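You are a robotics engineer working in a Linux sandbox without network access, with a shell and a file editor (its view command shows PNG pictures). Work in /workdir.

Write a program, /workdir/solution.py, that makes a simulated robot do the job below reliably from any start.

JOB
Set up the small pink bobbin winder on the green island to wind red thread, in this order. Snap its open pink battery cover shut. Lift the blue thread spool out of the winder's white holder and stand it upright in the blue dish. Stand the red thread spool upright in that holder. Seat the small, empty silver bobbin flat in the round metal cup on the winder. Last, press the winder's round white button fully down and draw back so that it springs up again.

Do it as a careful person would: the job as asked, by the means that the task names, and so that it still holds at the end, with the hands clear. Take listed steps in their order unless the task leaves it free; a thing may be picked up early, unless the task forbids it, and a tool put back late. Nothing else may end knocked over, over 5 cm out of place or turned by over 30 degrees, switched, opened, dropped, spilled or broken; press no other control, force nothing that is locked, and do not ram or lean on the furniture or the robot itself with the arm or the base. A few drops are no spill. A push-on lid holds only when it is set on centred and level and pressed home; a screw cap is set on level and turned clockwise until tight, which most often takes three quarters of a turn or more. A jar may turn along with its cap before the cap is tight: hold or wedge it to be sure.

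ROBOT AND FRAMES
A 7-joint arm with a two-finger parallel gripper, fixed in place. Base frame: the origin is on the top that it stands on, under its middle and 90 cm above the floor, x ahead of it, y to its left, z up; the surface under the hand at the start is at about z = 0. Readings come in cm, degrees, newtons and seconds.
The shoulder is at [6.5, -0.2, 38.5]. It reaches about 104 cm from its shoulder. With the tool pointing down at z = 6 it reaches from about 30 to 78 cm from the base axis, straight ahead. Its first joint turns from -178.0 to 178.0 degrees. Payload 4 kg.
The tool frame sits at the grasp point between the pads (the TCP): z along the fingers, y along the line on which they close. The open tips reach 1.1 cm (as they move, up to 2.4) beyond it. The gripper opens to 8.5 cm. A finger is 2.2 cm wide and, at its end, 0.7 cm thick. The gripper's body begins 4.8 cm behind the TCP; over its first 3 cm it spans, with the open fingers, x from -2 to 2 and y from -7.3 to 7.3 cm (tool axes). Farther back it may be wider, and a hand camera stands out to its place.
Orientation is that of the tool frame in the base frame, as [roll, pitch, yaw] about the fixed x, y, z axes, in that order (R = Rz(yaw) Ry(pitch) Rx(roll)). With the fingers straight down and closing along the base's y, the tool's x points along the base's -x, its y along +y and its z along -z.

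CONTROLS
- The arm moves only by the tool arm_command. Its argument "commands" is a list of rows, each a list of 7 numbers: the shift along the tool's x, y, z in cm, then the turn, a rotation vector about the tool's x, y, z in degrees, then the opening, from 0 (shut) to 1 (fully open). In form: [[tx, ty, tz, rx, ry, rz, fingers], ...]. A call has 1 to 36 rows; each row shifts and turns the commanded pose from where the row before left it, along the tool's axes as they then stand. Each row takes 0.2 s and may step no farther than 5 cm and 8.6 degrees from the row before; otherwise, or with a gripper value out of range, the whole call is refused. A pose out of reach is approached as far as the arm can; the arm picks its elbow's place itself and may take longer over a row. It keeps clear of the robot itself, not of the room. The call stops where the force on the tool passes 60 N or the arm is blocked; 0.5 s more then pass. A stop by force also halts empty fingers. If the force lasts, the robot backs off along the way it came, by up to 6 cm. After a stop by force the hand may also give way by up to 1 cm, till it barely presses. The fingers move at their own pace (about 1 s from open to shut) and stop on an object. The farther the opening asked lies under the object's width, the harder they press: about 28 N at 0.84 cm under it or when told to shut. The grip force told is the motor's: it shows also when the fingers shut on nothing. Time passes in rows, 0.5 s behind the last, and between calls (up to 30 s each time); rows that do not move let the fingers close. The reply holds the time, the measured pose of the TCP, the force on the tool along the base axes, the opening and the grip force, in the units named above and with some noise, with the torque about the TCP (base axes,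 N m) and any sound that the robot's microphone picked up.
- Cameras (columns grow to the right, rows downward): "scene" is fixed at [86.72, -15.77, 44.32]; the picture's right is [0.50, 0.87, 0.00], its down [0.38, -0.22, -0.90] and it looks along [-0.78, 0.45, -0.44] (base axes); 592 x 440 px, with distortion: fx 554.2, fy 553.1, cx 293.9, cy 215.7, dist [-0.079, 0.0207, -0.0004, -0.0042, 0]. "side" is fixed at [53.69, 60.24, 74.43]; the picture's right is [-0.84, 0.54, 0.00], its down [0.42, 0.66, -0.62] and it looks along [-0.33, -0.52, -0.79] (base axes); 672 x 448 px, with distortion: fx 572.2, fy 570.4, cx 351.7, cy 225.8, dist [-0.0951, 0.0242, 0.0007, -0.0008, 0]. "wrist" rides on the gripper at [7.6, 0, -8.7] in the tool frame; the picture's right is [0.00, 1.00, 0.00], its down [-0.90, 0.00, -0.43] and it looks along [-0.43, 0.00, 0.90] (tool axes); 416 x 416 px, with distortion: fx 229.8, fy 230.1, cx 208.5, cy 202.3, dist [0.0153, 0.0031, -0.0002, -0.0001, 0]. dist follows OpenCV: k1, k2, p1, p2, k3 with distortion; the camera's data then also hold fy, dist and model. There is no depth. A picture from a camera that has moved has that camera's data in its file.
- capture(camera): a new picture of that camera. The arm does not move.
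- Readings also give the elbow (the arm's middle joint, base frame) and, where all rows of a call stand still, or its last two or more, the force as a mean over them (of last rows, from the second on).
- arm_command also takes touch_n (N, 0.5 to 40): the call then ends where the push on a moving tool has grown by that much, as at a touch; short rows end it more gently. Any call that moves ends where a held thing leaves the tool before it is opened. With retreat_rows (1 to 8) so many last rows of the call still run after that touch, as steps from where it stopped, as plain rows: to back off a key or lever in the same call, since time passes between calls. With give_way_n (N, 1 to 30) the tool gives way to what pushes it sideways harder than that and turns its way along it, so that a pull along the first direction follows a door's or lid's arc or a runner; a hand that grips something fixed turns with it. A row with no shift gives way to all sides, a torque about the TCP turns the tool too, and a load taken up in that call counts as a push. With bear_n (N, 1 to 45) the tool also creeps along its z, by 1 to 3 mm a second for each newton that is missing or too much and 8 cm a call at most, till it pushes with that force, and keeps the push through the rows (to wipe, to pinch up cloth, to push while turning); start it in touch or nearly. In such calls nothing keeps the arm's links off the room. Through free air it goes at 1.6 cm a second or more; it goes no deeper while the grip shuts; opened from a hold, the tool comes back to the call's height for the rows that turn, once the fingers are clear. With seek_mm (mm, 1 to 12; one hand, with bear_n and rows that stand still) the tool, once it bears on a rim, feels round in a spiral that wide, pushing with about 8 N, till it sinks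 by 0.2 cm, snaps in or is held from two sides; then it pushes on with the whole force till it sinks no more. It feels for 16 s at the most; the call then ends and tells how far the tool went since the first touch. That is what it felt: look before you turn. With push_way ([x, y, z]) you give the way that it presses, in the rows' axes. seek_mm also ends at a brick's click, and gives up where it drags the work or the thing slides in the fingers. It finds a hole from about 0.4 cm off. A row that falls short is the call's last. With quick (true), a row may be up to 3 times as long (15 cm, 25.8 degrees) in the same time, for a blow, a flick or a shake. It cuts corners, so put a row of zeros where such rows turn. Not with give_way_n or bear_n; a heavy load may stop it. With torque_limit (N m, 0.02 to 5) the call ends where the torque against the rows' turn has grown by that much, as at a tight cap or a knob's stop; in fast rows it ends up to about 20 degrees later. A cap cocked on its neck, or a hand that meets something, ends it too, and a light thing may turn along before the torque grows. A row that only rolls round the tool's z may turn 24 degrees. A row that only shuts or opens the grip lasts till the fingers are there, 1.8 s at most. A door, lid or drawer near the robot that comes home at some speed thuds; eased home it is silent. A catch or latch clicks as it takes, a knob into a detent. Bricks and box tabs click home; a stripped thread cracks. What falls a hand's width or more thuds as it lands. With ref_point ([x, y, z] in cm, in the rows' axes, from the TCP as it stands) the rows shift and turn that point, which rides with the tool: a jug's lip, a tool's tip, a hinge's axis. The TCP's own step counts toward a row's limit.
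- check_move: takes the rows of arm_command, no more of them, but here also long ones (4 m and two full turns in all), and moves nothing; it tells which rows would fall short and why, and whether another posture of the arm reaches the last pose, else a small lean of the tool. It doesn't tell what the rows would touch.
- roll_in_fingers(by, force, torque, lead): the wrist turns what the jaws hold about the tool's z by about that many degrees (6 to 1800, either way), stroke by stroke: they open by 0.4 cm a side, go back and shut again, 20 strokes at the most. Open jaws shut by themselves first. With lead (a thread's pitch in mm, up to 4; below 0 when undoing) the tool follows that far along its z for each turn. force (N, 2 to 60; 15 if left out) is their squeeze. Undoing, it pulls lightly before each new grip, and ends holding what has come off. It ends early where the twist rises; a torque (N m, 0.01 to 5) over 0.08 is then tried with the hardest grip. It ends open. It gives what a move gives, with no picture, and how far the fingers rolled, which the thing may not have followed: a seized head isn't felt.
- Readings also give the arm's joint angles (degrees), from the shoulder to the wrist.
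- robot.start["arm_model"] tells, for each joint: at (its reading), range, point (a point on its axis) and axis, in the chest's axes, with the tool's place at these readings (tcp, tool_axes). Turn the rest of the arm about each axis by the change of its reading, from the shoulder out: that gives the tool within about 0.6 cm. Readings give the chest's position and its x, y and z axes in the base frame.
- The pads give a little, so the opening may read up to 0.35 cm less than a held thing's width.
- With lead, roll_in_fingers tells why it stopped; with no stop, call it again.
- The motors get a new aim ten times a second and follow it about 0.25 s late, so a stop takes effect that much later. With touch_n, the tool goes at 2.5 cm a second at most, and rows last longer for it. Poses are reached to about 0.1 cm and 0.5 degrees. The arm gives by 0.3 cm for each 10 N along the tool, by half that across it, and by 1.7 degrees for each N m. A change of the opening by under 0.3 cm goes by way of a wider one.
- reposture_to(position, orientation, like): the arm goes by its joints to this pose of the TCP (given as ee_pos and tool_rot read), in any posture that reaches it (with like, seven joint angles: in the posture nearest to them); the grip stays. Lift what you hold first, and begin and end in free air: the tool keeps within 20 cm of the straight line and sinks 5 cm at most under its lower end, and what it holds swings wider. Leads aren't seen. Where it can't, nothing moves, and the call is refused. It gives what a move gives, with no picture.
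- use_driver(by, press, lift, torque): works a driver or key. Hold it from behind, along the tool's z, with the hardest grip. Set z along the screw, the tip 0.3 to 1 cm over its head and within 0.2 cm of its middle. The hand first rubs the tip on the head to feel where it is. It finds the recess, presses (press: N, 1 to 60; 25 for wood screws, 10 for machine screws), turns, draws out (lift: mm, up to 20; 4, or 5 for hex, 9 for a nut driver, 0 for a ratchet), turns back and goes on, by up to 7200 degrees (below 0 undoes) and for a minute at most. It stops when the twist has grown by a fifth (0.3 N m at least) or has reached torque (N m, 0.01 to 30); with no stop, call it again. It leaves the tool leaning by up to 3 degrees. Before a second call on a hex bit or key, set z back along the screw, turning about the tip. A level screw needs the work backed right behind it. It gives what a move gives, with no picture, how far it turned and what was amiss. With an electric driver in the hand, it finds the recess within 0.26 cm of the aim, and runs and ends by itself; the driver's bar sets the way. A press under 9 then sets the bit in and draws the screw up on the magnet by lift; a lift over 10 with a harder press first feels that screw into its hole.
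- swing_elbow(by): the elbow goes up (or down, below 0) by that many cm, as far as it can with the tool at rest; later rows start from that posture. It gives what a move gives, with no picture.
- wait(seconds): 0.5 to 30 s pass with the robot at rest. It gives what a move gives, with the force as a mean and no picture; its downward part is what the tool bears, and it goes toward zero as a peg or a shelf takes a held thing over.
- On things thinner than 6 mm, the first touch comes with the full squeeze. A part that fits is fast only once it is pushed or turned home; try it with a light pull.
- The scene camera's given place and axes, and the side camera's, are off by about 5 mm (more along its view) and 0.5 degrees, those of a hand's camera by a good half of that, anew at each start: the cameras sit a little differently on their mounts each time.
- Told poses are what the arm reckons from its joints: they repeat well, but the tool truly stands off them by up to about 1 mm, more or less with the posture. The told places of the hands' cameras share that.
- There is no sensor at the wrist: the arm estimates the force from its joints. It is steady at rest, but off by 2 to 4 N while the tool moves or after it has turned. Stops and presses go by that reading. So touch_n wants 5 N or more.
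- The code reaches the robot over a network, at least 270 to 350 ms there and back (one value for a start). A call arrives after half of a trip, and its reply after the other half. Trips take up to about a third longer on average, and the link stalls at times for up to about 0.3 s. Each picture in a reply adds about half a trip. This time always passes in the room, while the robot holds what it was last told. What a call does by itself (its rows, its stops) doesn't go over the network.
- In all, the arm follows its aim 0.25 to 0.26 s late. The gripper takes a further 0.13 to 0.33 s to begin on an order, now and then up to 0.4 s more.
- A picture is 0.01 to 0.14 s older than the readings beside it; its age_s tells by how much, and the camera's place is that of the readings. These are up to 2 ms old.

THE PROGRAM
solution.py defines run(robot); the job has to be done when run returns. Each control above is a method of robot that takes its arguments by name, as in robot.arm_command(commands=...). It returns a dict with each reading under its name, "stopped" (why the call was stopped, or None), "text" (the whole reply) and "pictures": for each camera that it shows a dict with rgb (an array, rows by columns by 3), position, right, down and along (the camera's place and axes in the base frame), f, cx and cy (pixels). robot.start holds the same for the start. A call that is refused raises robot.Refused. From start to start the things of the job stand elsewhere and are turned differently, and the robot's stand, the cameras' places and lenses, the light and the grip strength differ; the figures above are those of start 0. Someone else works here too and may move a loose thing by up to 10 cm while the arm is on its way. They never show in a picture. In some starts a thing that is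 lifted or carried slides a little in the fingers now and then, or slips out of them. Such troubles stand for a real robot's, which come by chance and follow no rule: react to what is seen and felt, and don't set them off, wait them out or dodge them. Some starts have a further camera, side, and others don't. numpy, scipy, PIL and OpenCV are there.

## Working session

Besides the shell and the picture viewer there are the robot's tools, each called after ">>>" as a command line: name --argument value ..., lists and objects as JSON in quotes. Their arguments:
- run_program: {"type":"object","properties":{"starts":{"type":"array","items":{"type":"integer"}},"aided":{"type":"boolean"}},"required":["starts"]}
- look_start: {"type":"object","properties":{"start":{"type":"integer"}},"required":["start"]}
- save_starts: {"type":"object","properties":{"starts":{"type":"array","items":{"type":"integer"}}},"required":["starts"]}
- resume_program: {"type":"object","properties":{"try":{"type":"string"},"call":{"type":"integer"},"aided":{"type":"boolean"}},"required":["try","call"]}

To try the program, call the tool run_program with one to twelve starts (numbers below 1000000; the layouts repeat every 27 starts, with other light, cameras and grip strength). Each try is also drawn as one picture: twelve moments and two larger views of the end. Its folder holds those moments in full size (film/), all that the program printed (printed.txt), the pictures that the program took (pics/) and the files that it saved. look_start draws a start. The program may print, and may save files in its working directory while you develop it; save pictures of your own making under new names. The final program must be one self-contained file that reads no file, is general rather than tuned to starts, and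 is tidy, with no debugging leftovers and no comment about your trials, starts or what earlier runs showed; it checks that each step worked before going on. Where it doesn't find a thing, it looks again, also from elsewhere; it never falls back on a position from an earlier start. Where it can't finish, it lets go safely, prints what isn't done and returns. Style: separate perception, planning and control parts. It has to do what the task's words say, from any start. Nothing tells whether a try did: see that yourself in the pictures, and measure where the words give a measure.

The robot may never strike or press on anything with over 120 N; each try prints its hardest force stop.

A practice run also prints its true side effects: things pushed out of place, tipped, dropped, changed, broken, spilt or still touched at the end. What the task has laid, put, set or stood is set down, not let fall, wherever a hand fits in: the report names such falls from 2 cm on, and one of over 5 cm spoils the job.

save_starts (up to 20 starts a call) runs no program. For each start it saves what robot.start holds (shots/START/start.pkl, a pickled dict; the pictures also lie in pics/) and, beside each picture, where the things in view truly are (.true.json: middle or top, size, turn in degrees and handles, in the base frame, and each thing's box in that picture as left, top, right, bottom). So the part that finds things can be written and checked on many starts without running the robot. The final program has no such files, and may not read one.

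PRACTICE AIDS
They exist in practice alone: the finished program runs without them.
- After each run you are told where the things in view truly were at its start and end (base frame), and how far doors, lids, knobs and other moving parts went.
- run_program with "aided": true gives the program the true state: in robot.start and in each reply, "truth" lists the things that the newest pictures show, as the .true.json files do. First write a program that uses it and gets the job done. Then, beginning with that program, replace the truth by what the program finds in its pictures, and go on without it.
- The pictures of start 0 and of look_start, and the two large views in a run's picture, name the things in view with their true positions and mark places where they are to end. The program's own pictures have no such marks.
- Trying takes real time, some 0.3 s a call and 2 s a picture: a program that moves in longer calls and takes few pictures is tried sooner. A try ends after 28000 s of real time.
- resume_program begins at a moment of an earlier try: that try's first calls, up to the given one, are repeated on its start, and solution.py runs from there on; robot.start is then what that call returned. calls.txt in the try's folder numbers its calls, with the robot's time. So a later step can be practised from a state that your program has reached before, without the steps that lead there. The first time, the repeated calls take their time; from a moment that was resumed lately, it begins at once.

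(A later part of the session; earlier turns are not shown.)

```bash
cd /workdir; cat build.sh; wc -l src/*; cat src/p0_head.py; cat src/p3_planning.py
```

```text
#!/bin/bash
cd /workdir; cat src/p[0-9]*.py > solution.py
[ "$1" = final ] || cat dev/tail.py $2 >> solution.py
python3 -m pyflakes solution.py 2>/dev/null; python3 -c "import ast;ast.parse(open('solution.py').read())"; wc -l solution.py
   53 src/p0_head.py
  105 src/p1_shapes.py
  598 src/p2_perception.py
  416 src/p3_planning.py
  695 src/p4_control.py
 1867 total
"""Sets up the bobbin winder: cover shut, spools changed, bobbin seated, button pressed.

Lengths are in cm and angles in degrees, in the base frame unless said otherwise.
The file has four parts: the shapes of things, perception, planning and control.
"""
import copy
from collections import namedtuple
from functools import cached_property

import cv2
import numpy as np
from scipy import ndimage
from scipy.spatial.transform import Rotation

UP = np.array([0.0, 0.0, 1.0])


def unit(v):
    return v / (np.linalg.norm(v, axis=-1, keepdims=True) + 1e-9)


def wrap(angle):
    return (angle + 180.0) % 360.0 - 180.0


def ramp(value, zero_at, one_at):
    return float(np.clip((value - zero_at) / (one_at - zero_at), 0, 1))


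def heading(yaw):
    return np.array([np.cos(np.radians(yaw)), np.sin(np.radians(yaw)), 0.0])


def bearing(v):
    return float(np.degrees(np.arctan2(v[1], v[0])))


def at_height(point, z):
    return np.array([point[0], point[1], z], float)


def apart(a, b):
    """Distance of two points as seen from above."""
    return float(np.hypot(a[0] - b[0], a[1] - b[1]))


def spokes(axis, count):
    """Evenly spread directions square to an axis."""
    first = unit(np.cross(axis, [0.6, 0.48, 0.64]))
    angles = np.linspace(0, 2 * np.pi, count, endpoint=False)[:, None]
    return np.cos(angles) * first + np.sin(angles) * np.cross(axis, first)


# ====================================================================== planning

# A pose of the hand: the fingers point down, the camera is on the side of yaw, and lean tips
# the hand over toward the camera's side.
Hand = namedtuple('Hand', 'position yaw lean')
Option = namedtuple('Option', 'hand cost')

LOOK_HEIGHT = 29.0
NEAR_HEIGHT = 14.5              # clears the winder and all that is on it
CLOSE_HEIGHT = 12.0             # the same, for the empty hand
CARRY_HEIGHT = 9.6              # of a carried part's foot
TALL_ROOM = 4.5                 # kept from what may reach up to any height
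MOST_LEAN = 40.0
FINGER_ROOM = 2.3               # how much wider than a part the fingers come down round it
LEAST_FINGER_ROOM = 1.0         # the same, where they have touched something before
YAW_SWING = 150.0               # to either side of the middle of the wrist's range
WRIST_BACK = 31.0               # from the TCP to the middle of the wrist
WRIST_ROOM = 26.5               # from the shoulder to the wrist; at 24.3 the elbow is bent to its stop


def rotation_of(hand):
    return Rotation.from_euler('xyz', [180.0, hand.lean, hand.yaw], degrees=True)


def tool_of(hand):
    return hand.position, rotation_of(hand)


def raised(hand, by):
    return hand._replace(position=hand.position + by * UP)


def camera_place(hand):
    return hand.position + rotation_of(hand).apply([7.6, 0.0, -8.7])


def middle_yaw(point):
    """The yaw at which the last joint is in the middle of its range, with the elbow out to the left."""
    return bearing(point - SHOULDER) - float(np.clip(128 - 1.45 * apart(point, SHOULDER), 20, 100))


def wrist_yaw(yaw, point):
    """The yaw counted so that the wrist gets there within its range, and by how much it doesn't."""
    turn = wrap(yaw - middle_yaw(point))
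    return middle_yaw(point) + turn, max(abs(turn) - YAW_SWING, 0.0)


def from_shoulder(hand):
    return hand.position - WRIST_BACK * rotation_of(hand).apply(UP) - SHOULDER


def cramp(hand):
    """How much too near the shoulder the wrist passes as the hand comes down to a pose."""
    wrist = from_shoulder(hand)
    return max(np.sqrt(max(WRIST_ROOM ** 2 - max(wrist[2], 0.0) ** 2, 0.0)) - apart(wrist, (0, 0)), 0.0)


def eased(hand, allowed=0.0):
    """The pose moved outward till it is no more cramped than allowed."""
    outward = unit(at_height(from_shoulder(hand), 0))
    return hand._replace(position=hand.position + max(cramp(hand) - allowed, 0.0) * outward)


def near_look(place, yaw, back):
    """A pose for a close look at something on the winder, about as asked."""
    yaw = middle_yaw(place) + np.clip(yaw - middle_yaw(place), 10 - YAW_SWING, YAW_SWING - 10)
    return eased(Hand(at_height(place, NEAR_HEIGHT) + back * heading(yaw), yaw, 0.0))


def hand_points(opening):
    """Points all over the fingers, the gripper, its camera and the wrist, in the tool frame."""
    def block(xs, ys, zs):
        return corners(*[np.linspace(a, b, int(abs(b - a) / 1.5) + 2) for a, b in (xs, ys, zs)])

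    tip, y, links = tip_reach(opening), opening / 2, 5.3 + 0.24 * opening
    side = np.vstack([block((-1.1, 1.1), (y, y + 0.8), (tip, tip - 1.0)),
                      block((-1.1, 1.1), (y, y + 1.7), (tip - 1.5, tip - 4.0)),
                      block((-1.5, 1.5), (y, y + 3.5), (tip - 4.5, -3.5)),
                      block((-1.9, 1.9), (0.5, links), (-4.5, -9.0))])
    return np.vstack([side, side * (1, -1, 1),
                      block((-5.3, -3.0), (-1.8, 1.8), (-8.0, -12.3)),
                      block((5.5, 10.0), (-1.5, 1.5), (-7.8, -12.0)),
                      block((4.0, 8.6), (-4.5, 4.5), (-13.8, -16.0)),
                      *[radius * spokes(UP, 16) - z * UP for radius, z in ((3.8, 9.5), (3.8, 12), (4.6, 14.5), (4.8, 19))]])


class Space:
    """The room over the table. A cell counts as taken until the table has been seen through it."""
    CORNER, SHAPE = np.array([-45.0, -100.0, 0.8]), (150, 200, 22)
    LOW = 5

    def __init__(self):
        self.cells = self.CORNER + np.stack(np.indices(self.SHAPE, dtype=np.float32), -1)
        self.floor = self.cells[:, :, 0] * (1, 1, 0)
        self.taken = np.ones(self.SHAPE, bool)
        self.wood, self.seen, self.table, self.top = np.zeros((4, *self.SHAPE[:2]), bool)
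        self.maps = None

    def note_table(self, view):
        """The table is the largest stretch of wood near the robot; top also holds what stands on it.
        What the wrist camera has seen counts before what the fixed cameras show."""
        pixels = view.project(self.floor)
        wood = sample(cv2.erode(view.colours['wood'] & ~view.hand, np.ones((5, 5), np.uint8)), pixels) > 0
        if view.tool is None:
            self.wood |= wood & ~self.seen
        else:
            in_view = sample(view.hand | cv2.dilate(view.colours['glare'], np.ones((5, 5), np.uint8)), pixels, 1) == 0
            self.wood = wood | self.wood & (self.seen | ~in_view)
            self.seen |= in_view
        patches, _ = ndimage.label(ndimage.binary_opening(self.wood, iterations=2))
        sizes = np.bincount(patches[np.linalg.norm(self.floor, axis=2) < 70], minlength=2)
        self.table = patches == 1 + np.argmax(sizes[1:])
        top = np.zeros(self.SHAPE[:2], np.uint8)
        if self.table.any():
            cv2.fillConvexPoly(top, cv2.convexHull(np.argwhere(self.table)[:, ::-1].astype(np.int32)), 1)
        self.top = ndimage.binary_dilation(top, iterations=2)
        self.maps = None

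    def carve(self, view, low_things=()):
        """Frees the cells in front of the table, and those above things that are known to be low."""
        wood = cv2.morphologyEx(view.colours['wood'], cv2.MORPH_CLOSE, np.ones((3, 3), np.uint8))
        free_from = 99 * (1 - wood)
        _, patches, stats, _ = cv2.connectedComponentsWithStats(1 - wood | view.hand)
        small = stats[:, cv2.CC_STAT_AREA] < (5.0 * view.matrix[0, 0] / view.position[2]) ** 2
        small[np.concatenate([patches[0], patches[-1], patches[:, 0], patches[:, -1]])] = False
        free_from[small[patches]] = 6
        for hull, height in low_things:
            covered = view.shape(hull) > 0
            free_from[covered] = np.minimum(free_from[covered], height)
        free_from[view.hand > 0] = 99
        free_from = cv2.dilate(free_from, np.ones((5, 5), np.uint8))
        pixels = view.project(self.cells.reshape(self.SHAPE[0], -1, 3))
        self.taken &= self.cells[..., 2] < sample(free_from, pixels, 99).reshape(self.SHAPE)
        self.note_table(view)

    def forget_all_but_table(self):
        self.taken[:] = True
        self.maps = None

    def forget_loose_things(self):
        self.taken[:, :, :self.LOW] = True
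        self.maps = None

    def lookup(self, name, points):
        if self.maps is None:
            self.maps = self.distance_maps()
        index = np.atleast_2d(points) - self.CORNER
        index[:, 2] = np.floor(index[:, 2])
        return ndimage.map_coordinates(self.maps[name], index.T, order=1, mode='nearest')

    def distance_maps(self):
        """Level distances, negative inside: to what may be in the way, to what stands on the table,
        to the bare table, to its top as a whole, and to where something tall may be, which is
        well within any wide stretch that shows no table."""
        def distances(masks):
            def depth(mask):
                return cv2.distanceTransform(mask.astype(np.uint8), cv2.DIST_L2, 5)
            return np.dstack([np.clip(np.where(m, 0.5 - depth(m), depth(~m) - 0.5), -99, 99) for m in masks])

        solid = np.logical_or.accumulate(self.taken[:, :, ::-1], axis=2)[:, :, ::-1]
        layers = [*np.moveaxis(solid, 2, 0), np.zeros(self.SHAPE[:2], bool)]
        own_column = np.linalg.norm(self.floor - (3, 0, 0), axis=2) < 12
        inside = ndimage.binary_erosion(self.top, iterations=4)
        unknown = ~self.table & (np.linalg.norm(self.floor, axis=2) > 30)
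        return dict(anything=distances(layer | own_column for layer in layers),
                    standing=distances(layer & inside | own_column for layer in layers),
                    table=distances([self.table]), top=distances([self.top]),
                    tall=distances([ndimage.gaussian_filter(1.0 * unknown, 8) > 0.65]))

    def is_on_table(self, point):
        return self.lookup('top', point)[0] < 3

    def doubts(self, place):
        """Some of the cells over the table round a place that count as taken."""
        near = self.top & (np.linalg.norm(self.floor - at_height(place, 0), axis=2) < 12)
        return self.cells[self.taken & near[..., None]][::7]

    def testable(self, cells, camera):
        """The share of these cells that a camera would see against the bare table."""
        behind = camera + (cells - camera) * camera[2] / (camera[2] - cells[:, 2:])
        return float(np.sum(self.lookup('table', behind) < 0) / max(len(cells), 20))

    def clearance(self, hand, points, name='anything', above=-np.inf):
        """The level room round those of the hand's points that are above a height."""
        points = hand.position + rotation_of(hand).apply(points)
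        return float(self.lookup(name, points[points[:, 2] > above]).min(initial=99))


def between(start, goal, share):
    return Hand(*[a + share * (b - a) for a, b in zip(start, goal)])


def route(start, goal, height):
    """Hand poses from over start to over goal at one height. They pass outside the robot's stand,
    and turn in the middle of the way."""
    nearest = min(30.0, *[apart(hand.position, (0, 0)) for hand in (start, goal)])
    allowed = max(cramp(hand._replace(position=at_height(hand.position, height))) for hand in (start, goal))
    count = int(max(apart(start.position, goal.position) / 2.5, abs(goal.yaw - start.yaw) / 5.7,
                    abs(goal.lean - start.lean) / 4)) + 2
    poses = []
    for share in np.linspace(0, 1, count):
        position = between(start, goal, share).position
        position = position * max(nearest / apart(position, (0, 0)), 1.0)
        turned = between(start, goal, np.clip((share - 0.15) / 0.7, 0, 1))
        poses.append(eased(turned._replace(position=at_height(position, height)), allowed))
    return poses


def shortfalls(space, poses, points, name='anything', wanted=1.2):
    """How much room each pose of a route lacks. Less will do near its ends."""
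    rooms = np.array([space.clearance(raised(hand, -1.2), points, name) for hand in poses])
    needed = np.full(len(poses), wanted)
    for end in (0, -1):
        away = np.array([apart(hand.position, poses[end].position) for hand in poses])
        needed = np.minimum(needed, max(rooms[end], -1.5) - 0.1 + 0.3 * away)
    return np.maximum(needed - rooms, 0.0)


def clear_of_tall_things(space, poses, points):
    """The route drawn back toward the robot where it would come near to what may be tall."""
    def drawn_back(hand, by):
        by = min(by, max(apart(hand.position, (0, 0)) - 32, 0.0))
        return eased(hand._replace(position=hand.position - by * unit(at_height(hand.position, 0))), cramp(hand))

    for _ in range(4):
        short = shortfalls(space, poses, points, 'tall', TALL_ROOM)
        poses = [poses[0], *map(drawn_back, poses[1:-1], short[1:-1]), poses[-1]]
    return poses


def plan_travel(space, start, goal, points):
    """The lowest route that is known to be clear; all but the tall things end below LOOK_HEIGHT."""
    height = max(start.position[2], goal.position[2])
    while True:
        poses = clear_of_tall_things(space, route(start, goal, height), points)
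        if height >= LOOK_HEIGHT or not shortfalls(space, poses, points).any():
            return poses
        height = min(height + 1.5, LOOK_HEIGHT)


def elbow_rise(start, goal):
    """Roughly how far the elbow goes up by itself as the hand moves."""
    turn = goal.yaw - start.yaw - wrap(bearing(goal.position - SHOULDER) - bearing(start.position - SHOULDER))
    stretch = apart(goal.position, SHOULDER) - apart(start.position, SHOULDER)
    return 0.1 * turn + 0.65 * (goal.position[2] - start.position[2]) - 0.25 * stretch + 0.15 * (goal.lean - start.lean)


def legs(start, hands):
    """Splits a way into stretches over each of which the elbow rises or sinks only a little."""
    stretches = [[]]
    for a, b in zip([start] + hands, hands):
        count = int(abs(elbow_rise(a, b)) / 4) + 1
        for hand in [between(a, b, k / count) for k in range(1, count + 1)]:
            if stretches[-1] and abs(elbow_rise(start, hand)) > 11:
                start = stretches[-1][-1]
                stretches.append([])
            stretches[-1].append(hand)
    return stretches


def plan_looks(space, place, current, earlier, ahead=False):
    """High poses that show a place, best first: over the open table, from a new side, and so that
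    they show whether there is room round the place."""
    points, doubts = hand_points(FULL_OPENING)[::5], space.doubts(place)
    options = []
    for yaw in range(0, 360, 20):
        for back in ((-3, 3) if ahead else (4, 10, 16)):
            position = at_height(place, LOOK_HEIGHT) + back * heading(yaw)
            wrist, beyond = wrist_yaw(yaw, position)
            hand = Hand(position, wrist, 0.0)
            spread = hand.position + rotation_of(hand).apply(points)
            camera = camera_place(hand)
            cost = (beyond + 0.3 * abs(back) + 0.008 * abs(wrist - current.yaw)
                    + 3 * max(space.lookup('table', spread).max() - 5, 0)
                    + max(TALL_ROOM + 1 - space.lookup('tall', spread).min(), 0) ** 2
                    + 3 * max(4 - space.lookup('anything', spread).min(), 0)
                    + 2 * max(apart(position, (0, 0)) - 72, 28 - apart(position, (0, 0)), 0)
                    + 0.5 * sum(max(22 - apart(camera, other), 0) for other in earlier)
                    - (16 * space.testable(doubts, camera) if earlier else 0))
            options.append((cost, hand))
    return [hand for _, hand in sorted(options, key=lambda option: option[0])]


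def close_look_options(place, earlier):
    """Poses that show a place from nearby, each from a side that is as new as can be."""
    hands = [eased(Hand(at_height(place, CLOSE_HEIGHT) + back * heading(yaw), yaw, 0.0))
             for yaw in range(0, 360, 20) for back in (2, -4)]
    return [Option(hand, 0.3 * abs((hand.position - place) @ heading(hand.yaw) - 2)
                   + sum(max(14 - apart(camera_place(hand), other), 0) for other in earlier)) for hand in hands]


def next_unsearched(space, searched, middle):
    """The stretch of table ahead of the robot and nearest to middle that no look was aimed at, or None."""
    cells = [cell for cell in space.floor[ndimage.binary_erosion(space.table, iterations=3)][::7]
             if 28 < apart(cell, (0, 0)) < 72 and cell[0] > -5 and all(apart(cell, s) > 16 for s in searched)]
    return min(cells, key=lambda cell: apart(cell, middle), default=None)


def alike(a, b):
    return apart(a.position, b.position) < 3 and abs(wrap(a.yaw - b.yaw)) < 25 and abs(a.lean - b.lean) < 5


def burden(space, hand, points, above=-np.inf):
    """A cost for a pose that is tight or near the arm's limits, and the room that it leaves."""
    sections = np.digitize(points[:, 2], (-7.5, -3.0))
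    rooms = np.array([space.clearance(hand, points[sections == k], 'standing', above) for k in range(3)])
    seen_room = np.clip(space.clearance(hand, points, 'anything', above), -1.0, 2.5)
    wrist_room = space.lookup('standing', at_height(SHOULDER + from_shoulder(hand), 20.0))[0]
    tightness = (6 * np.maximum(1.5 - rooms, 0).sum() - 2 * seen_room - 0.5 * min(rooms.min(), 5.0)
                 + np.clip(7 - wrist_room, 0, 8) * abs(hand.lean) / MOST_LEAN)
    wrist, beyond = wrist_yaw(hand.yaw, hand.position)
    return tightness + beyond + 3 * cramp(hand) + 0.01 * abs(wrist - middle_yaw(hand.position)), rooms.min()


def rank_by_room(space, options, points, current, above, bumps):
    """Options for the hand, best first, each with the room that it leaves."""
    ranked = []
    for hand, cost in options:
        hand = hand._replace(yaw=wrist_yaw(hand.yaw, hand.position)[0])
        extra, room = burden(space, hand, points, above)
        extra += 15 * sum(alike(hand, bump) for bump in bumps) + 0.004 * abs(hand.yaw - current.yaw)
        ranked.append((cost + extra, hand, room))
    return [(hand, room) for _, hand, room in sorted(ranked, key=lambda entry: entry[0])]


def grasp_at(part, pose, yaw, lean):
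    """The hand that has a part between its pads, with the tips clear of what the part rests on.
    A leaning hand takes the low bobbin with the pads' lower corners."""
    hand = Hand(np.zeros(3), yaw, lean)
    across, _, way = rotation_of(hand).as_matrix().T
    if lies(pose):
        tips = pose.centre - (part.pinch if part.thread else 0.0) * heading(yaw) + max(part.bite, 0.7) * way
    else:
        slanted = min(part.bite, 0.55)
        tips = pose.centre + (part.pinch - part.bite + slanted) * pose.axis + slanted * way
        if part.thread is None:
            tips = tips - min(lean / 25, 0.5) * across
    corner = tips[2] - 1.1 * abs(across[2])
    short = max(body_of(part, pose)[:, 2].min() + (0.3 if lies(pose) else 0.5) - corner, 0.0)
    return hand._replace(position=tips - (tip_reach(2 * part.radius) - short / way[2]) * way)


def ways_at_winder(hand_for, yaw, leans):
    """The poses hand_for(yaw, lean), best first: near this yaw and upright, unless that cramps the arm."""
    def cost(hand):
        wrist, beyond = wrist_yaw(hand.yaw, hand.position)
        return beyond + abs(wrist - hand.yaw) + 0.02 * abs(hand.yaw - yaw) + 0.25 * hand.lean + 2 * cramp(hand)

    return sorted((hand_for(yaw + turn, lean) for lean in leans for turn in range(-120, 121, 30)), key=cost)


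def grasp_options(part, pose, least_lean=0.0):
    """Ways to take a part: from any side if it stands, else across its axis. A lying one is best
    taken with the hand leaning back toward its top, so that it can be righted."""
    toward_top = bearing(pose.axis)
    if tilt_of(pose) < 10:
        leans = (0.0, 10.0, 20.0, 28.0, 35.0) if part.thread else (0.0, 10.0, 18.0, 25.0)
        ways = [(yaw, lean, 0.25 * lean) for lean in leans if lean >= least_lean for yaw in range(0, 360, 15)]
    elif lies(pose):
        ways = [(toward_top + turn, MOST_LEAN - part.topple, 0.0) for turn in ((180,) if part.thread else (0, 180))]
        ways += [(toward_top + turn, 0.0, 28.0) for turn in (0, 180)]
    else:
        ways = [(toward_top + turn, 0.0, 0.0) for turn in (0, 180)]
    return [Option(grasp_at(part, pose, yaw, lean), cost) for yaw, lean, cost in ways]


def top_chosen(part, pose, yaw):
    """Either end of the bobbin will do as its top: for a lying one, that which this hand can turn up."""
    flip = part.thread is None and lies(pose) and pose.axis @ heading(yaw) > 0
    return pose._replace(axis=-pose.axis) if flip else pose


def held_in(tool, pose):
    """A part's pose in the tool frame once the pads have centred it."""
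    centre, axis = into_frame(tool, pose)
    return Pose(centre * (1, 0, 1), unit(axis * (1, 0, 1)))


def upright_lean(held):
    """The lean at which a held part is upright."""
    return float(np.degrees(np.arctan2(-held.axis[0], -held.axis[2])))


def placing(part, held, point, yaw, lean=None):
    """The hand that sets a held part down on a point: upright, unless a lean is given."""
    hand = Hand(np.zeros(3), yaw, upright_lean(held) if lean is None else lean)
    pose = from_frame(tool_of(hand), held)
    return hand._replace(position=point - at_height(pose.centre, body_of(part, pose)[:, 2].min()))


def feeling_pattern(yaw, play):
    """Offsets at which to try a seat; the camera is least sure along its own direction."""
    steps = ((0, 0), (0, 0), (1, 0), (-1, 0), (0, 1), (0, -1), (2, 0), (-2, 0),
             (1, 1.4), (1, -1.4), (-1, 1.4), (-1, -1.4), (0, 2.2), (0, -2.2))
    return [play * (along * heading(yaw) + across * heading(yaw + 90)) for along, across in steps]


def aside_options(space, part, held, current, points):
    """Ways to put a held part on open table nearby: on its end if the hand can lean that far,
    else so that it lies well for the next grasp."""
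    def option(spot, yaw):
        hand = placing(part, held, spot, yaw, lean if can_stand else current.lean)
        next_grasps = [] if can_stand else grasp_options(part, from_frame(tool_of(hand), held))
        ahead = min((way.cost + burden(space, way.hand, points)[0] for way in next_grasps), default=0.0)
        return Option(hand, cost_of(spot) + ahead)

    def cost_of(spot):
        return 0.08 * apart(spot, current.position) - min(space.lookup('anything', spot)[0], 9.0)

    lean = float(np.clip(upright_lean(held), -50.0, MOST_LEAN))
    can_stand = abs(upright_lean(held) - lean) < 100 - part.topple
    spots = [spot for spot in space.floor[::4, ::4].reshape(-1, 3)
             if spot[0] > 0 and 27 < apart(spot, SHOULDER) < 60 and space.lookup('anything', spot)[0] > 2.5]
    return [option(spot, yaw) for spot in sorted(spots, key=cost_of)[:24] for yaw in range(0, 360, 30)]
```

```bash
cd /workdir; cat src/p4_control.py | head -420
```

```text
# ======================================================================= control

class Setback(Exception):
    """A step went wrong in a way that another try may mend."""


class OutOfReach(Setback):
    """The arm can't get to any pose that would do."""


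class Failure(Exception):
    """The job can't be finished."""


def camera_pose(picture):
    axes = np.array([picture['right'], picture['down'], picture['along']], float)
    return np.array(picture['position'], float), Rotation.from_matrix(axes.T)


class Arm:
    """Moves the tool through poses in the base frame and keeps track of the commanded one."""

    def __init__(self, robot):
        self.robot = robot
        self.grip = 1.0
        self.mount = np.zeros(6)        # the wrist camera's shift and turn on its mount
        self.offset = np.zeros(3)       # from the told TCP to where the camera's place puts it
        self.sounds = ''
        self.note(robot.start)
        self.hand = Hand(self.position, bearing(self.position - SHOULDER) + self.reply['joint angles'][6], 0.0)
        self.take_pose_as_it_is()
        place, turn = camera_pose(robot.start['pictures']['wrist'])
        self.tool_in_camera = turn.inv().apply(self.position - place), turn.inv() * self.tool[1]

    def note(self, reply):
        self.reply = reply
        self.tool = reply['ee_pos'] + self.offset, Rotation.from_euler('xyz', reply['tool_rot'], degrees=True)

    @property
    def position(self):
        return self.tool[0]

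    @property
    def opening(self):
        return float(self.reply['opening'])

    def rows(self, hands, step):
        position, rotation = self.aim
        rows = []
        for hand in hands:
            shift, turn = hand.position - position, (rotation.inv() * rotation_of(hand)).as_rotvec(degrees=True)
            count = int(max(np.linalg.norm(shift) / step, np.linalg.norm(turn) / 8.3)) + 1
            for _ in range(count):
                rows.append([float(x) for x in (*rotation.inv().apply(shift / count), *turn / count, self.grip)])
                rotation = rotation * Rotation.from_rotvec(turn / count, degrees=True)
            position = hand.position
        return rows

    def follow(self, hands, step=2.6, touch=None, rest=2):
        """Goes through the poses and tells whether it got to the last without being stopped."""
        rows = self.rows(hands, step) + [[0.0] * 6 + [self.grip]] * rest
        guard = {} if touch is None else {'touch_n': touch}
        self.sounds = ''
        for first in range(0, len(rows), 36):
            self.note(self.robot.arm_command(commands=rows[first:first + 36], **guard))
            self.sounds += str(self.reply.get('heard') or '')
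            if self.reply['stopped']:
                break
        if hands:
            self.hand, self.aim = hands[-1], tool_of(hands[-1])
        position, rotation = self.tool
        astray = np.linalg.norm(position - self.aim[0]) > 1.0 or (rotation.inv() * self.aim[1]).magnitude() > 0.07
        if self.reply['stopped'] or astray:
            self.take_pose_as_it_is()
            return False
        return True

    def take_pose_as_it_is(self):
        _, lean, yaw = self.reply['tool_rot']
        self.hand = Hand(self.position, self.hand.yaw + wrap(yaw - self.hand.yaw), lean)
        self.aim = self.tool

    def shift(self, by, **how):
        return self.follow([self.hand._replace(position=self.hand.position + by)], **how)

    def press(self, depth):
        """Aims so far down, where the arm's give sets the force, and draws back. Counts the clicks.
        A stop by touch won't do here: the hand then eases off and on, which can switch twice."""
        clicks = 0
        for way, count in ((depth, int(depth / 0.1)), (-depth, 3)):
            self.note(self.robot.arm_command(commands=[[0.0, 0.0, way / count, 0.0, 0.0, 0.0, self.grip]] * count))
            clicks += str(self.reply.get('heard')).count('click')
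        self.take_pose_as_it_is()
        return clicks

    def centre_on(self, point):
        """Takes out the last bit of level error between the measured TCP and a point."""
        for slack in (0.04, 0.05, 0.07):
            if apart(point, self.position) > slack:
                self.shift(at_height(point - self.position, 0), step=0.5)

    def open_to(self, width):
        self.grip = min(width / FULL_OPENING, 1.0)
        self.follow([], rest=1)

    def reaches(self, hands):
        ends = hands[::max(len(hands) // 12, 1)] + hands[-1:]
        rows = []
        position, rotation = self.aim
        for hand in ends:
            turn = (rotation.inv() * rotation_of(hand)).as_rotvec(degrees=True)
            rows.append([float(x) for x in (*rotation.inv().apply(hand.position - position), *turn, self.grip)])
            position, rotation = tool_of(hand)
        return 'every row is in reach' in self.robot.check_move(commands=rows)['text']

    def take_up_posture(self, point):
        """Goes over a point with the elbow out to the left, where it can stay low."""
        self.follow([Hand(at_height(self.position, max(self.position[2], 33.0)), self.hand.yaw, 0.0)])
        direction = bearing(point - SHOULDER)
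        hand = Hand(at_height(point, 31.0), direction - 90, 0.0)
        try:
            self.note(self.robot.reposture_to(
                position=[float(x) for x in hand.position], orientation=[180.0, 0.0, wrap(hand.yaw)],
                like=[direction + 45, 65.0, 75.0, 100.0, -60.0, 80.0, -30.0]))
        except self.robot.Refused:
            return False
        self.hand = hand
        self.take_pose_as_it_is()
        return True

    def keep_elbow_low(self, rise):
        """Things may hang over the table, and the forearm has to pass over what stands on it."""
        height = self.reply['elbow'][2]
        if self.position[2] > 12 and (height + max(rise, 0) > 63 or height + min(rise, 0) < 37):
            self.note(self.robot.swing_elbow(by=float(51 - rise / 2 - height)))
            self.take_pose_as_it_is()

    def look(self):
        """A view of the wrist camera. From here on the tool's place is reckoned from the camera's."""
        picture = self.robot.capture(camera='wrist')['pictures']['wrist']
        place, turn = camera_pose(picture)
        position = place + turn.apply(self.tool_in_camera[0])
        change = position - self.position
        self.offset = self.offset + change
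        self.hand = self.hand._replace(position=self.hand.position + change)
        self.aim = self.aim[0] + change, self.aim[1]
        self.tool = position, turn * self.tool_in_camera[1]
        return View(picture, self.tool, self.opening).remounted(self.mount).mask_fingers()


class Job:
    """The steps of the job. Each checks its outcome and can be begun again after a setback."""
    TRIES = 10

    def __init__(self, robot):
        self.robot = robot
        self.arm = Arm(robot)
        self.space = Space()
        self.postured = False
        self.views = []                 # the latest pictures of the wrist camera
        self.winder = self.yaw = None   # the winder, and the hand's yaw for working on it
        self.dish = self.over_dish = None
        self.part = self.held = None    # the part in the hand, and its pose in the tool frame
        self.on_winder = {}             # parts that are to be taken off the winder, in its frame
        self.placed = set()             # parts that are in their seats, unless still in the hand
        self.started = False
        self.last_place = {}
        self.disturbed = set()          # parts that may no longer stand upright on the table
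        self.dropped = False
        self.false_leads = []           # where a close look didn't bear out a sighting
        self.bumps = []                 # hand poses on the way to which something was touched

    def carry_out(self, step):
        for _ in range(self.TRIES):
            try:
                return step()
            except Setback as why:
                print(f'Setback: {why}.')
                self.back_off()
        raise Failure('it went wrong too often')

    # ---- Moving.

    def check_hold(self):
        if self.held is not None and self.arm.opening < 2 * self.part.radius - 0.6:
            self.held, self.dropped = None, True
            self.disturbed.add(self.part)
            self.last_place[self.part] = at_height(self.arm.position, 0)
            raise Setback(f'the {self.part.name} slipped out of the fingers')

    def move(self, hands, **how):
        for leg in legs(self.arm.hand, hands):
            self.arm.keep_elbow_low(elbow_rise(self.arm.hand, leg[-1]))
            arrived = self.arm.follow(leg, **how) or not self.arm.reply['stopped'] and self.arm.follow(leg[-1:], **how)
            if self.arm.reply['stopped']:
                self.bumps.append(hands[-1])
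            self.check_hold()
            if not arrived:
                self.postured &= bool(self.arm.reply['stopped'])
                raise Setback(f"the arm didn't get where it was sent ({self.arm.reply['stopped'] or 'out of reach'})")

    def rise_to(self, height):
        if self.arm.position[2] < height - 0.3:
            self.move([self.arm.hand._replace(position=at_height(self.arm.hand.position, height))], step=1.5)

    def come_down_to(self, hand):
        """Straight down, and no further than the first touch."""
        self.move([raised(hand, self.arm.hand.position[2] - hand.position[2]), hand], step=1.0, touch=8)

    def back_off(self):
        """Goes straight up with whatever is held, and lets things come to rest."""
        if self.held is None and self.arm.grip == 0 and self.arm.opening > 0.5:
            self.arm.open_to(self.arm.opening + 1.0)
        self.arm.shift(max(NEAR_HEIGHT - self.arm.position[2], 1.0) * UP, step=1.5, rest=6)
        self.views = []
        if self.winder is not None:
            self.mend_posture(self.winder.centre)

    def mend_posture(self, place):
        self.postured = self.postured or self.arm.take_up_posture(place)

    def travel(self, goal):
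        points = hand_points(self.arm.opening)
        if self.held is not None:
            points = np.vstack([points, body_of(self.part, self.held)])
        hands = plan_travel(self.space, self.arm.hand, goal, points)
        if hands[-1].position[2] < goal.position[2] + 2:
            return self.move(hands + [goal])
        self.move(hands)
        self.move([goal], step=1.0, touch=12)

    def first_in_reach(self, hands):
        for hand in hands[:30]:
            height = max(self.arm.position[2], hand.position[2], NEAR_HEIGHT)
            if self.arm.reaches(route(self.arm.hand, hand, height) + [hand]):
                return hand
        self.postured = False
        raise OutOfReach('no pose for this is in reach')

    def ranked(self, options, points, above):
        return rank_by_room(self.space, options, points, self.arm.hand, above, self.bumps)

    # ---- Looking.

    def posts(self, view):
        return [] if self.held is None or view.tool is None else [post_of(self.part, from_frame(view.tool, self.held))]

    def look(self):
        view = self.arm.look()
        self.views = self.views[-4:] + [view]
        return view

    def map_room(self, view, *free):
        """Adds a view to the map. The bodies given are not to count as being in the way."""
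        low = [(body, 0) for body in free]
        if self.winder is not None:
            low.append((np.array([self.winder.at(*c) for c in corners((-5, 5), (-8, 8), (0, 5))]), 8))
        if self.dish is not None:
            low.append((dish_body(self.dish), 6))
        self.space.carve(view, low)

    def look_from_above(self, place, earlier=()):
        self.mend_posture(place if self.winder is None else self.winder.centre)
        if self.held is None and self.arm.opening < FULL_OPENING - 0.5:
            self.rise_to(LOOK_HEIGHT)
            self.arm.open_to(FULL_OPENING)
        cameras = [view.position for view in earlier]
        self.travel(self.first_in_reach(plan_looks(self.space, place, self.arm.hand, cameras, self.held is not None)))
        view = self.look()
        self.map_room(view)
        return view

    def fixed_views(self):
        views = [View(self.robot.capture(camera=name)['pictures'][name])
                 for name in self.robot.start['pictures'] if name != 'wrist']
        for view in views:
            self.space.note_table(view)
        return views

    def seek(self, name, sightings_in, last_place=None, enough=0.5):
        """Follows the best leads, then sweeps the table, till the wrist camera shows a thing well."""
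        def on_table(views):
            return [lead for view in views for lead in sightings_in(view) if self.space.is_on_table(lead.place)]

        def worth(lead):
            return lead.score * 0.45 ** sum(apart(lead.place, place) < 6 for place in aims)

        def belief(sighting):
            backing = [lead.score for lead in leads if lead.thing is not None and apart(lead.place, sighting.place) < 2.5]
            return sighting.score + min(sighting.score, 0.3 * max(backing, default=0.0))

        aims, looks = [], []
        leads = on_table(self.views) + ([] if last_place is None else [Sighting(0.6, last_place, None)])
        middle = next(p for p in (last_place, self.winder and self.winder.centre, 45 * heading(0)) if p is not None)
        for count in range(20):
            if count in (0, 2, 6, 12):
                leads += on_table(self.fixed_views())
            lead = max(leads, key=worth, default=None)
            place = lead.place if lead and worth(lead) > 0.2 else next_unsearched(self.space, aims, middle)
            if place is None:
                break
            try:
                view = self.look_from_above(place, [view for aim, view in looks if apart(aim, place) < 10])
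            except OutOfReach:
                aims += [place] * 3
                continue
            aims.append(place)
            looks.append((place, view))
            found = sorted(on_table([view]), key=belief, reverse=True)
            print('seek', name, place.round(), [(round(s.score, 2), round(belief(s), 2), s.place.round(1)) for s in found[:2]])
            if found and apart(found[0].place, place) < 12 and belief(found[0]) > enough:
                return found[0].thing, view
            leads += found
        raise Failure(f'the {name} was not found')

    def roomiest(self, options, points, place, views, free=(), above=-np.inf):
        """The best of the options for the hand; looks from further sides while the room is in doubt."""
        least = min(option.cost for option in options)
        while True:
            for view in views:
                self.map_room(view, *free)
            ranked = self.ranked(options, points, above)
            plain = any(ranked[0][0].lean == option.hand.lean for option in options if option.cost == least)
            if len(views) >= 4 or plain and ranked[0][1] >= 1.5:
                print('room', [(round(hand.yaw), hand.lean, round(float(room), 1)) for hand, room in ranked[:4]])
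                return self.first_in_reach([hand for hand, room in ranked if room > min(ranked[0][1], 0.0) - 1.0])
            views.append(self.look_from_above(place, views))

    def scout(self, start, goal):
        """Looks over the way along which a part is to be carried, so that it can be carried low."""
        for _ in range(2):
            poses = route(start, goal, NEAR_HEIGHT + 2)
            short = shortfalls(self.space, poses, hand_points(3.0))
            if not short.any():
                return
            high_views = [view for view in self.views if view.position[2] > LOOK_HEIGHT]
            self.look_from_above(poses[np.argmax(short)].position, high_views)

    # ---- The winder.

    def find_winder(self, last_place=None):
        winder, view = self.seek('winder', winder_sightings, last_place, 0.5 if self.held is None else 0.4)
        self.yaw = min((wrist_yaw(winder.yaw + side, winder.centre)[0] for side in (-90, 90)),
                       key=lambda yaw: abs(yaw - middle_yaw(winder.centre)))
        return winder, view

    def survey(self):
        """Finds the winder, and by it how the wrist camera sits on its mount."""
        winder, high = self.find_winder()
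        other_side = self.look_from_above(winder.centre, [high])
        turn = 85 if self.arm.hand.yaw > self.yaw else -85
        hands = [near_look(winder.centre, self.yaw + side, -3) for side in (turn, -turn, 0)]
        self.travel(raised(hands[0], LOOK_HEIGHT - NEAR_HEIGHT))
        views = [high]
        for hand in hands:
            self.move(route(self.arm.hand, hand, NEAR_HEIGHT), touch=15, rest=3)
            views.append(self.look())
        winder, mount, support = calibrate(views, winder)
        print('calibrated', winder.pose.round(2), mount.round(2), round(support, 2))
        if support < 0.6:
            raise Setback("the winder doesn't look as it should")
        self.winder, self.arm.mount = winder, mount
        self.on_winder[BLUE_SPOOL] = into_frame(winder.frame, standing(BLUE_SPOOL, winder.holder))
        self.space.forget_all_but_table()
        self.views = [view.remounted(mount).mask_fingers() for view in [other_side] + views]
        for view in self.views:
            self.map_room(view)

    def over_winder(self, u, v, z=NEAR_HEIGHT):
        return Hand(self.winder.at(u, v, z), self.yaw, 0.0)

    def track_winder(self, view):
        """Brings the winder's place up to date; looks for it anew if it has been moved."""
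        winder, support = refit_winder(view, self.winder, self.posts(view))
        if support < 0.6:
            shifted, better = refit_winder(view, self.winder, self.posts(view), loose=True)
            if better > support + 0.1:
                winder, support = shifted, better
        print('winder', round(support, 2), (winder.pose - self.winder.pose).round(2))
        if support > 0.45:
            self.winder = winder
            return
        self.back_off()
        self.winder, _ = self.find_winder(self.winder.centre)
        raise Setback("the winder wasn't where it had been")

    def shut_cover(self):
        """Pushes the open cover over with the shut fingers, then presses it home."""
        tip = tip_reach(0)
        self.travel(self.over_winder(0.1, -1.3))
        self.track_winder(self.look())
        self.arm.open_to(0)
        self.come_down_to(self.over_winder(0.1, -1.3, 7.3 + tip))
        self.move([self.over_winder(Winder.HINGE_U - 0.7 + 2 * np.sin(a), -1.3, 5.45 + tip + 2 * np.cos(a))
                   for a in np.radians(np.linspace(0, 80, 7))], step=0.3, rest=0)
        clicked = 'click' in self.arm.sounds
        self.move([self.over_winder(3.0, Winder.COVER_V, Winder.COVER_TOP + 1.2 + tip)], step=1.0, rest=0)
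        self.arm.shift(-2.1 * UP, step=0.1, touch=12)
        home = clicked or 'click' in self.arm.sounds or self.arm.position[2] - tip < Winder.COVER_TOP + 0.05
        self.rise_to(NEAR_HEIGHT)
        self.arm.open_to(FULL_OPENING)
        self.move([eased(self.over_winder(5.5, -1.5))], touch=12)
        if not (home and cover_looks_shut(self.look(), self.winder)):
            raise Setback("the cover didn't snap shut")

    def press_button(self):
        """A press starts the winder and lights its lamp for a while; a second would stop it again."""
        if not self.started:
            self.travel(Hand(at_height(self.winder.button, NEAR_HEIGHT), self.yaw, 0.0))
            self.track_winder(self.look())
            self.arm.open_to(0)
            above = Hand(self.winder.button + (tip_reach(0) + 0.8) * UP, self.yaw, 0.0)
            self.come_down_to(above)
            self.arm.centre_on(above.position)
            self.started = self.arm.press(2.5) % 2 == 1
        self.rise_to(NEAR_HEIGHT)
        self.arm.grip = 1.0
        self.move(route(self.arm.hand, near_look(self.winder.lamp, self.yaw, 0), NEAR_HEIGHT), rest=4)
        lit = lamp_is_lit(self.look(), self.winder)
        print('button', self.started, lit)
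```

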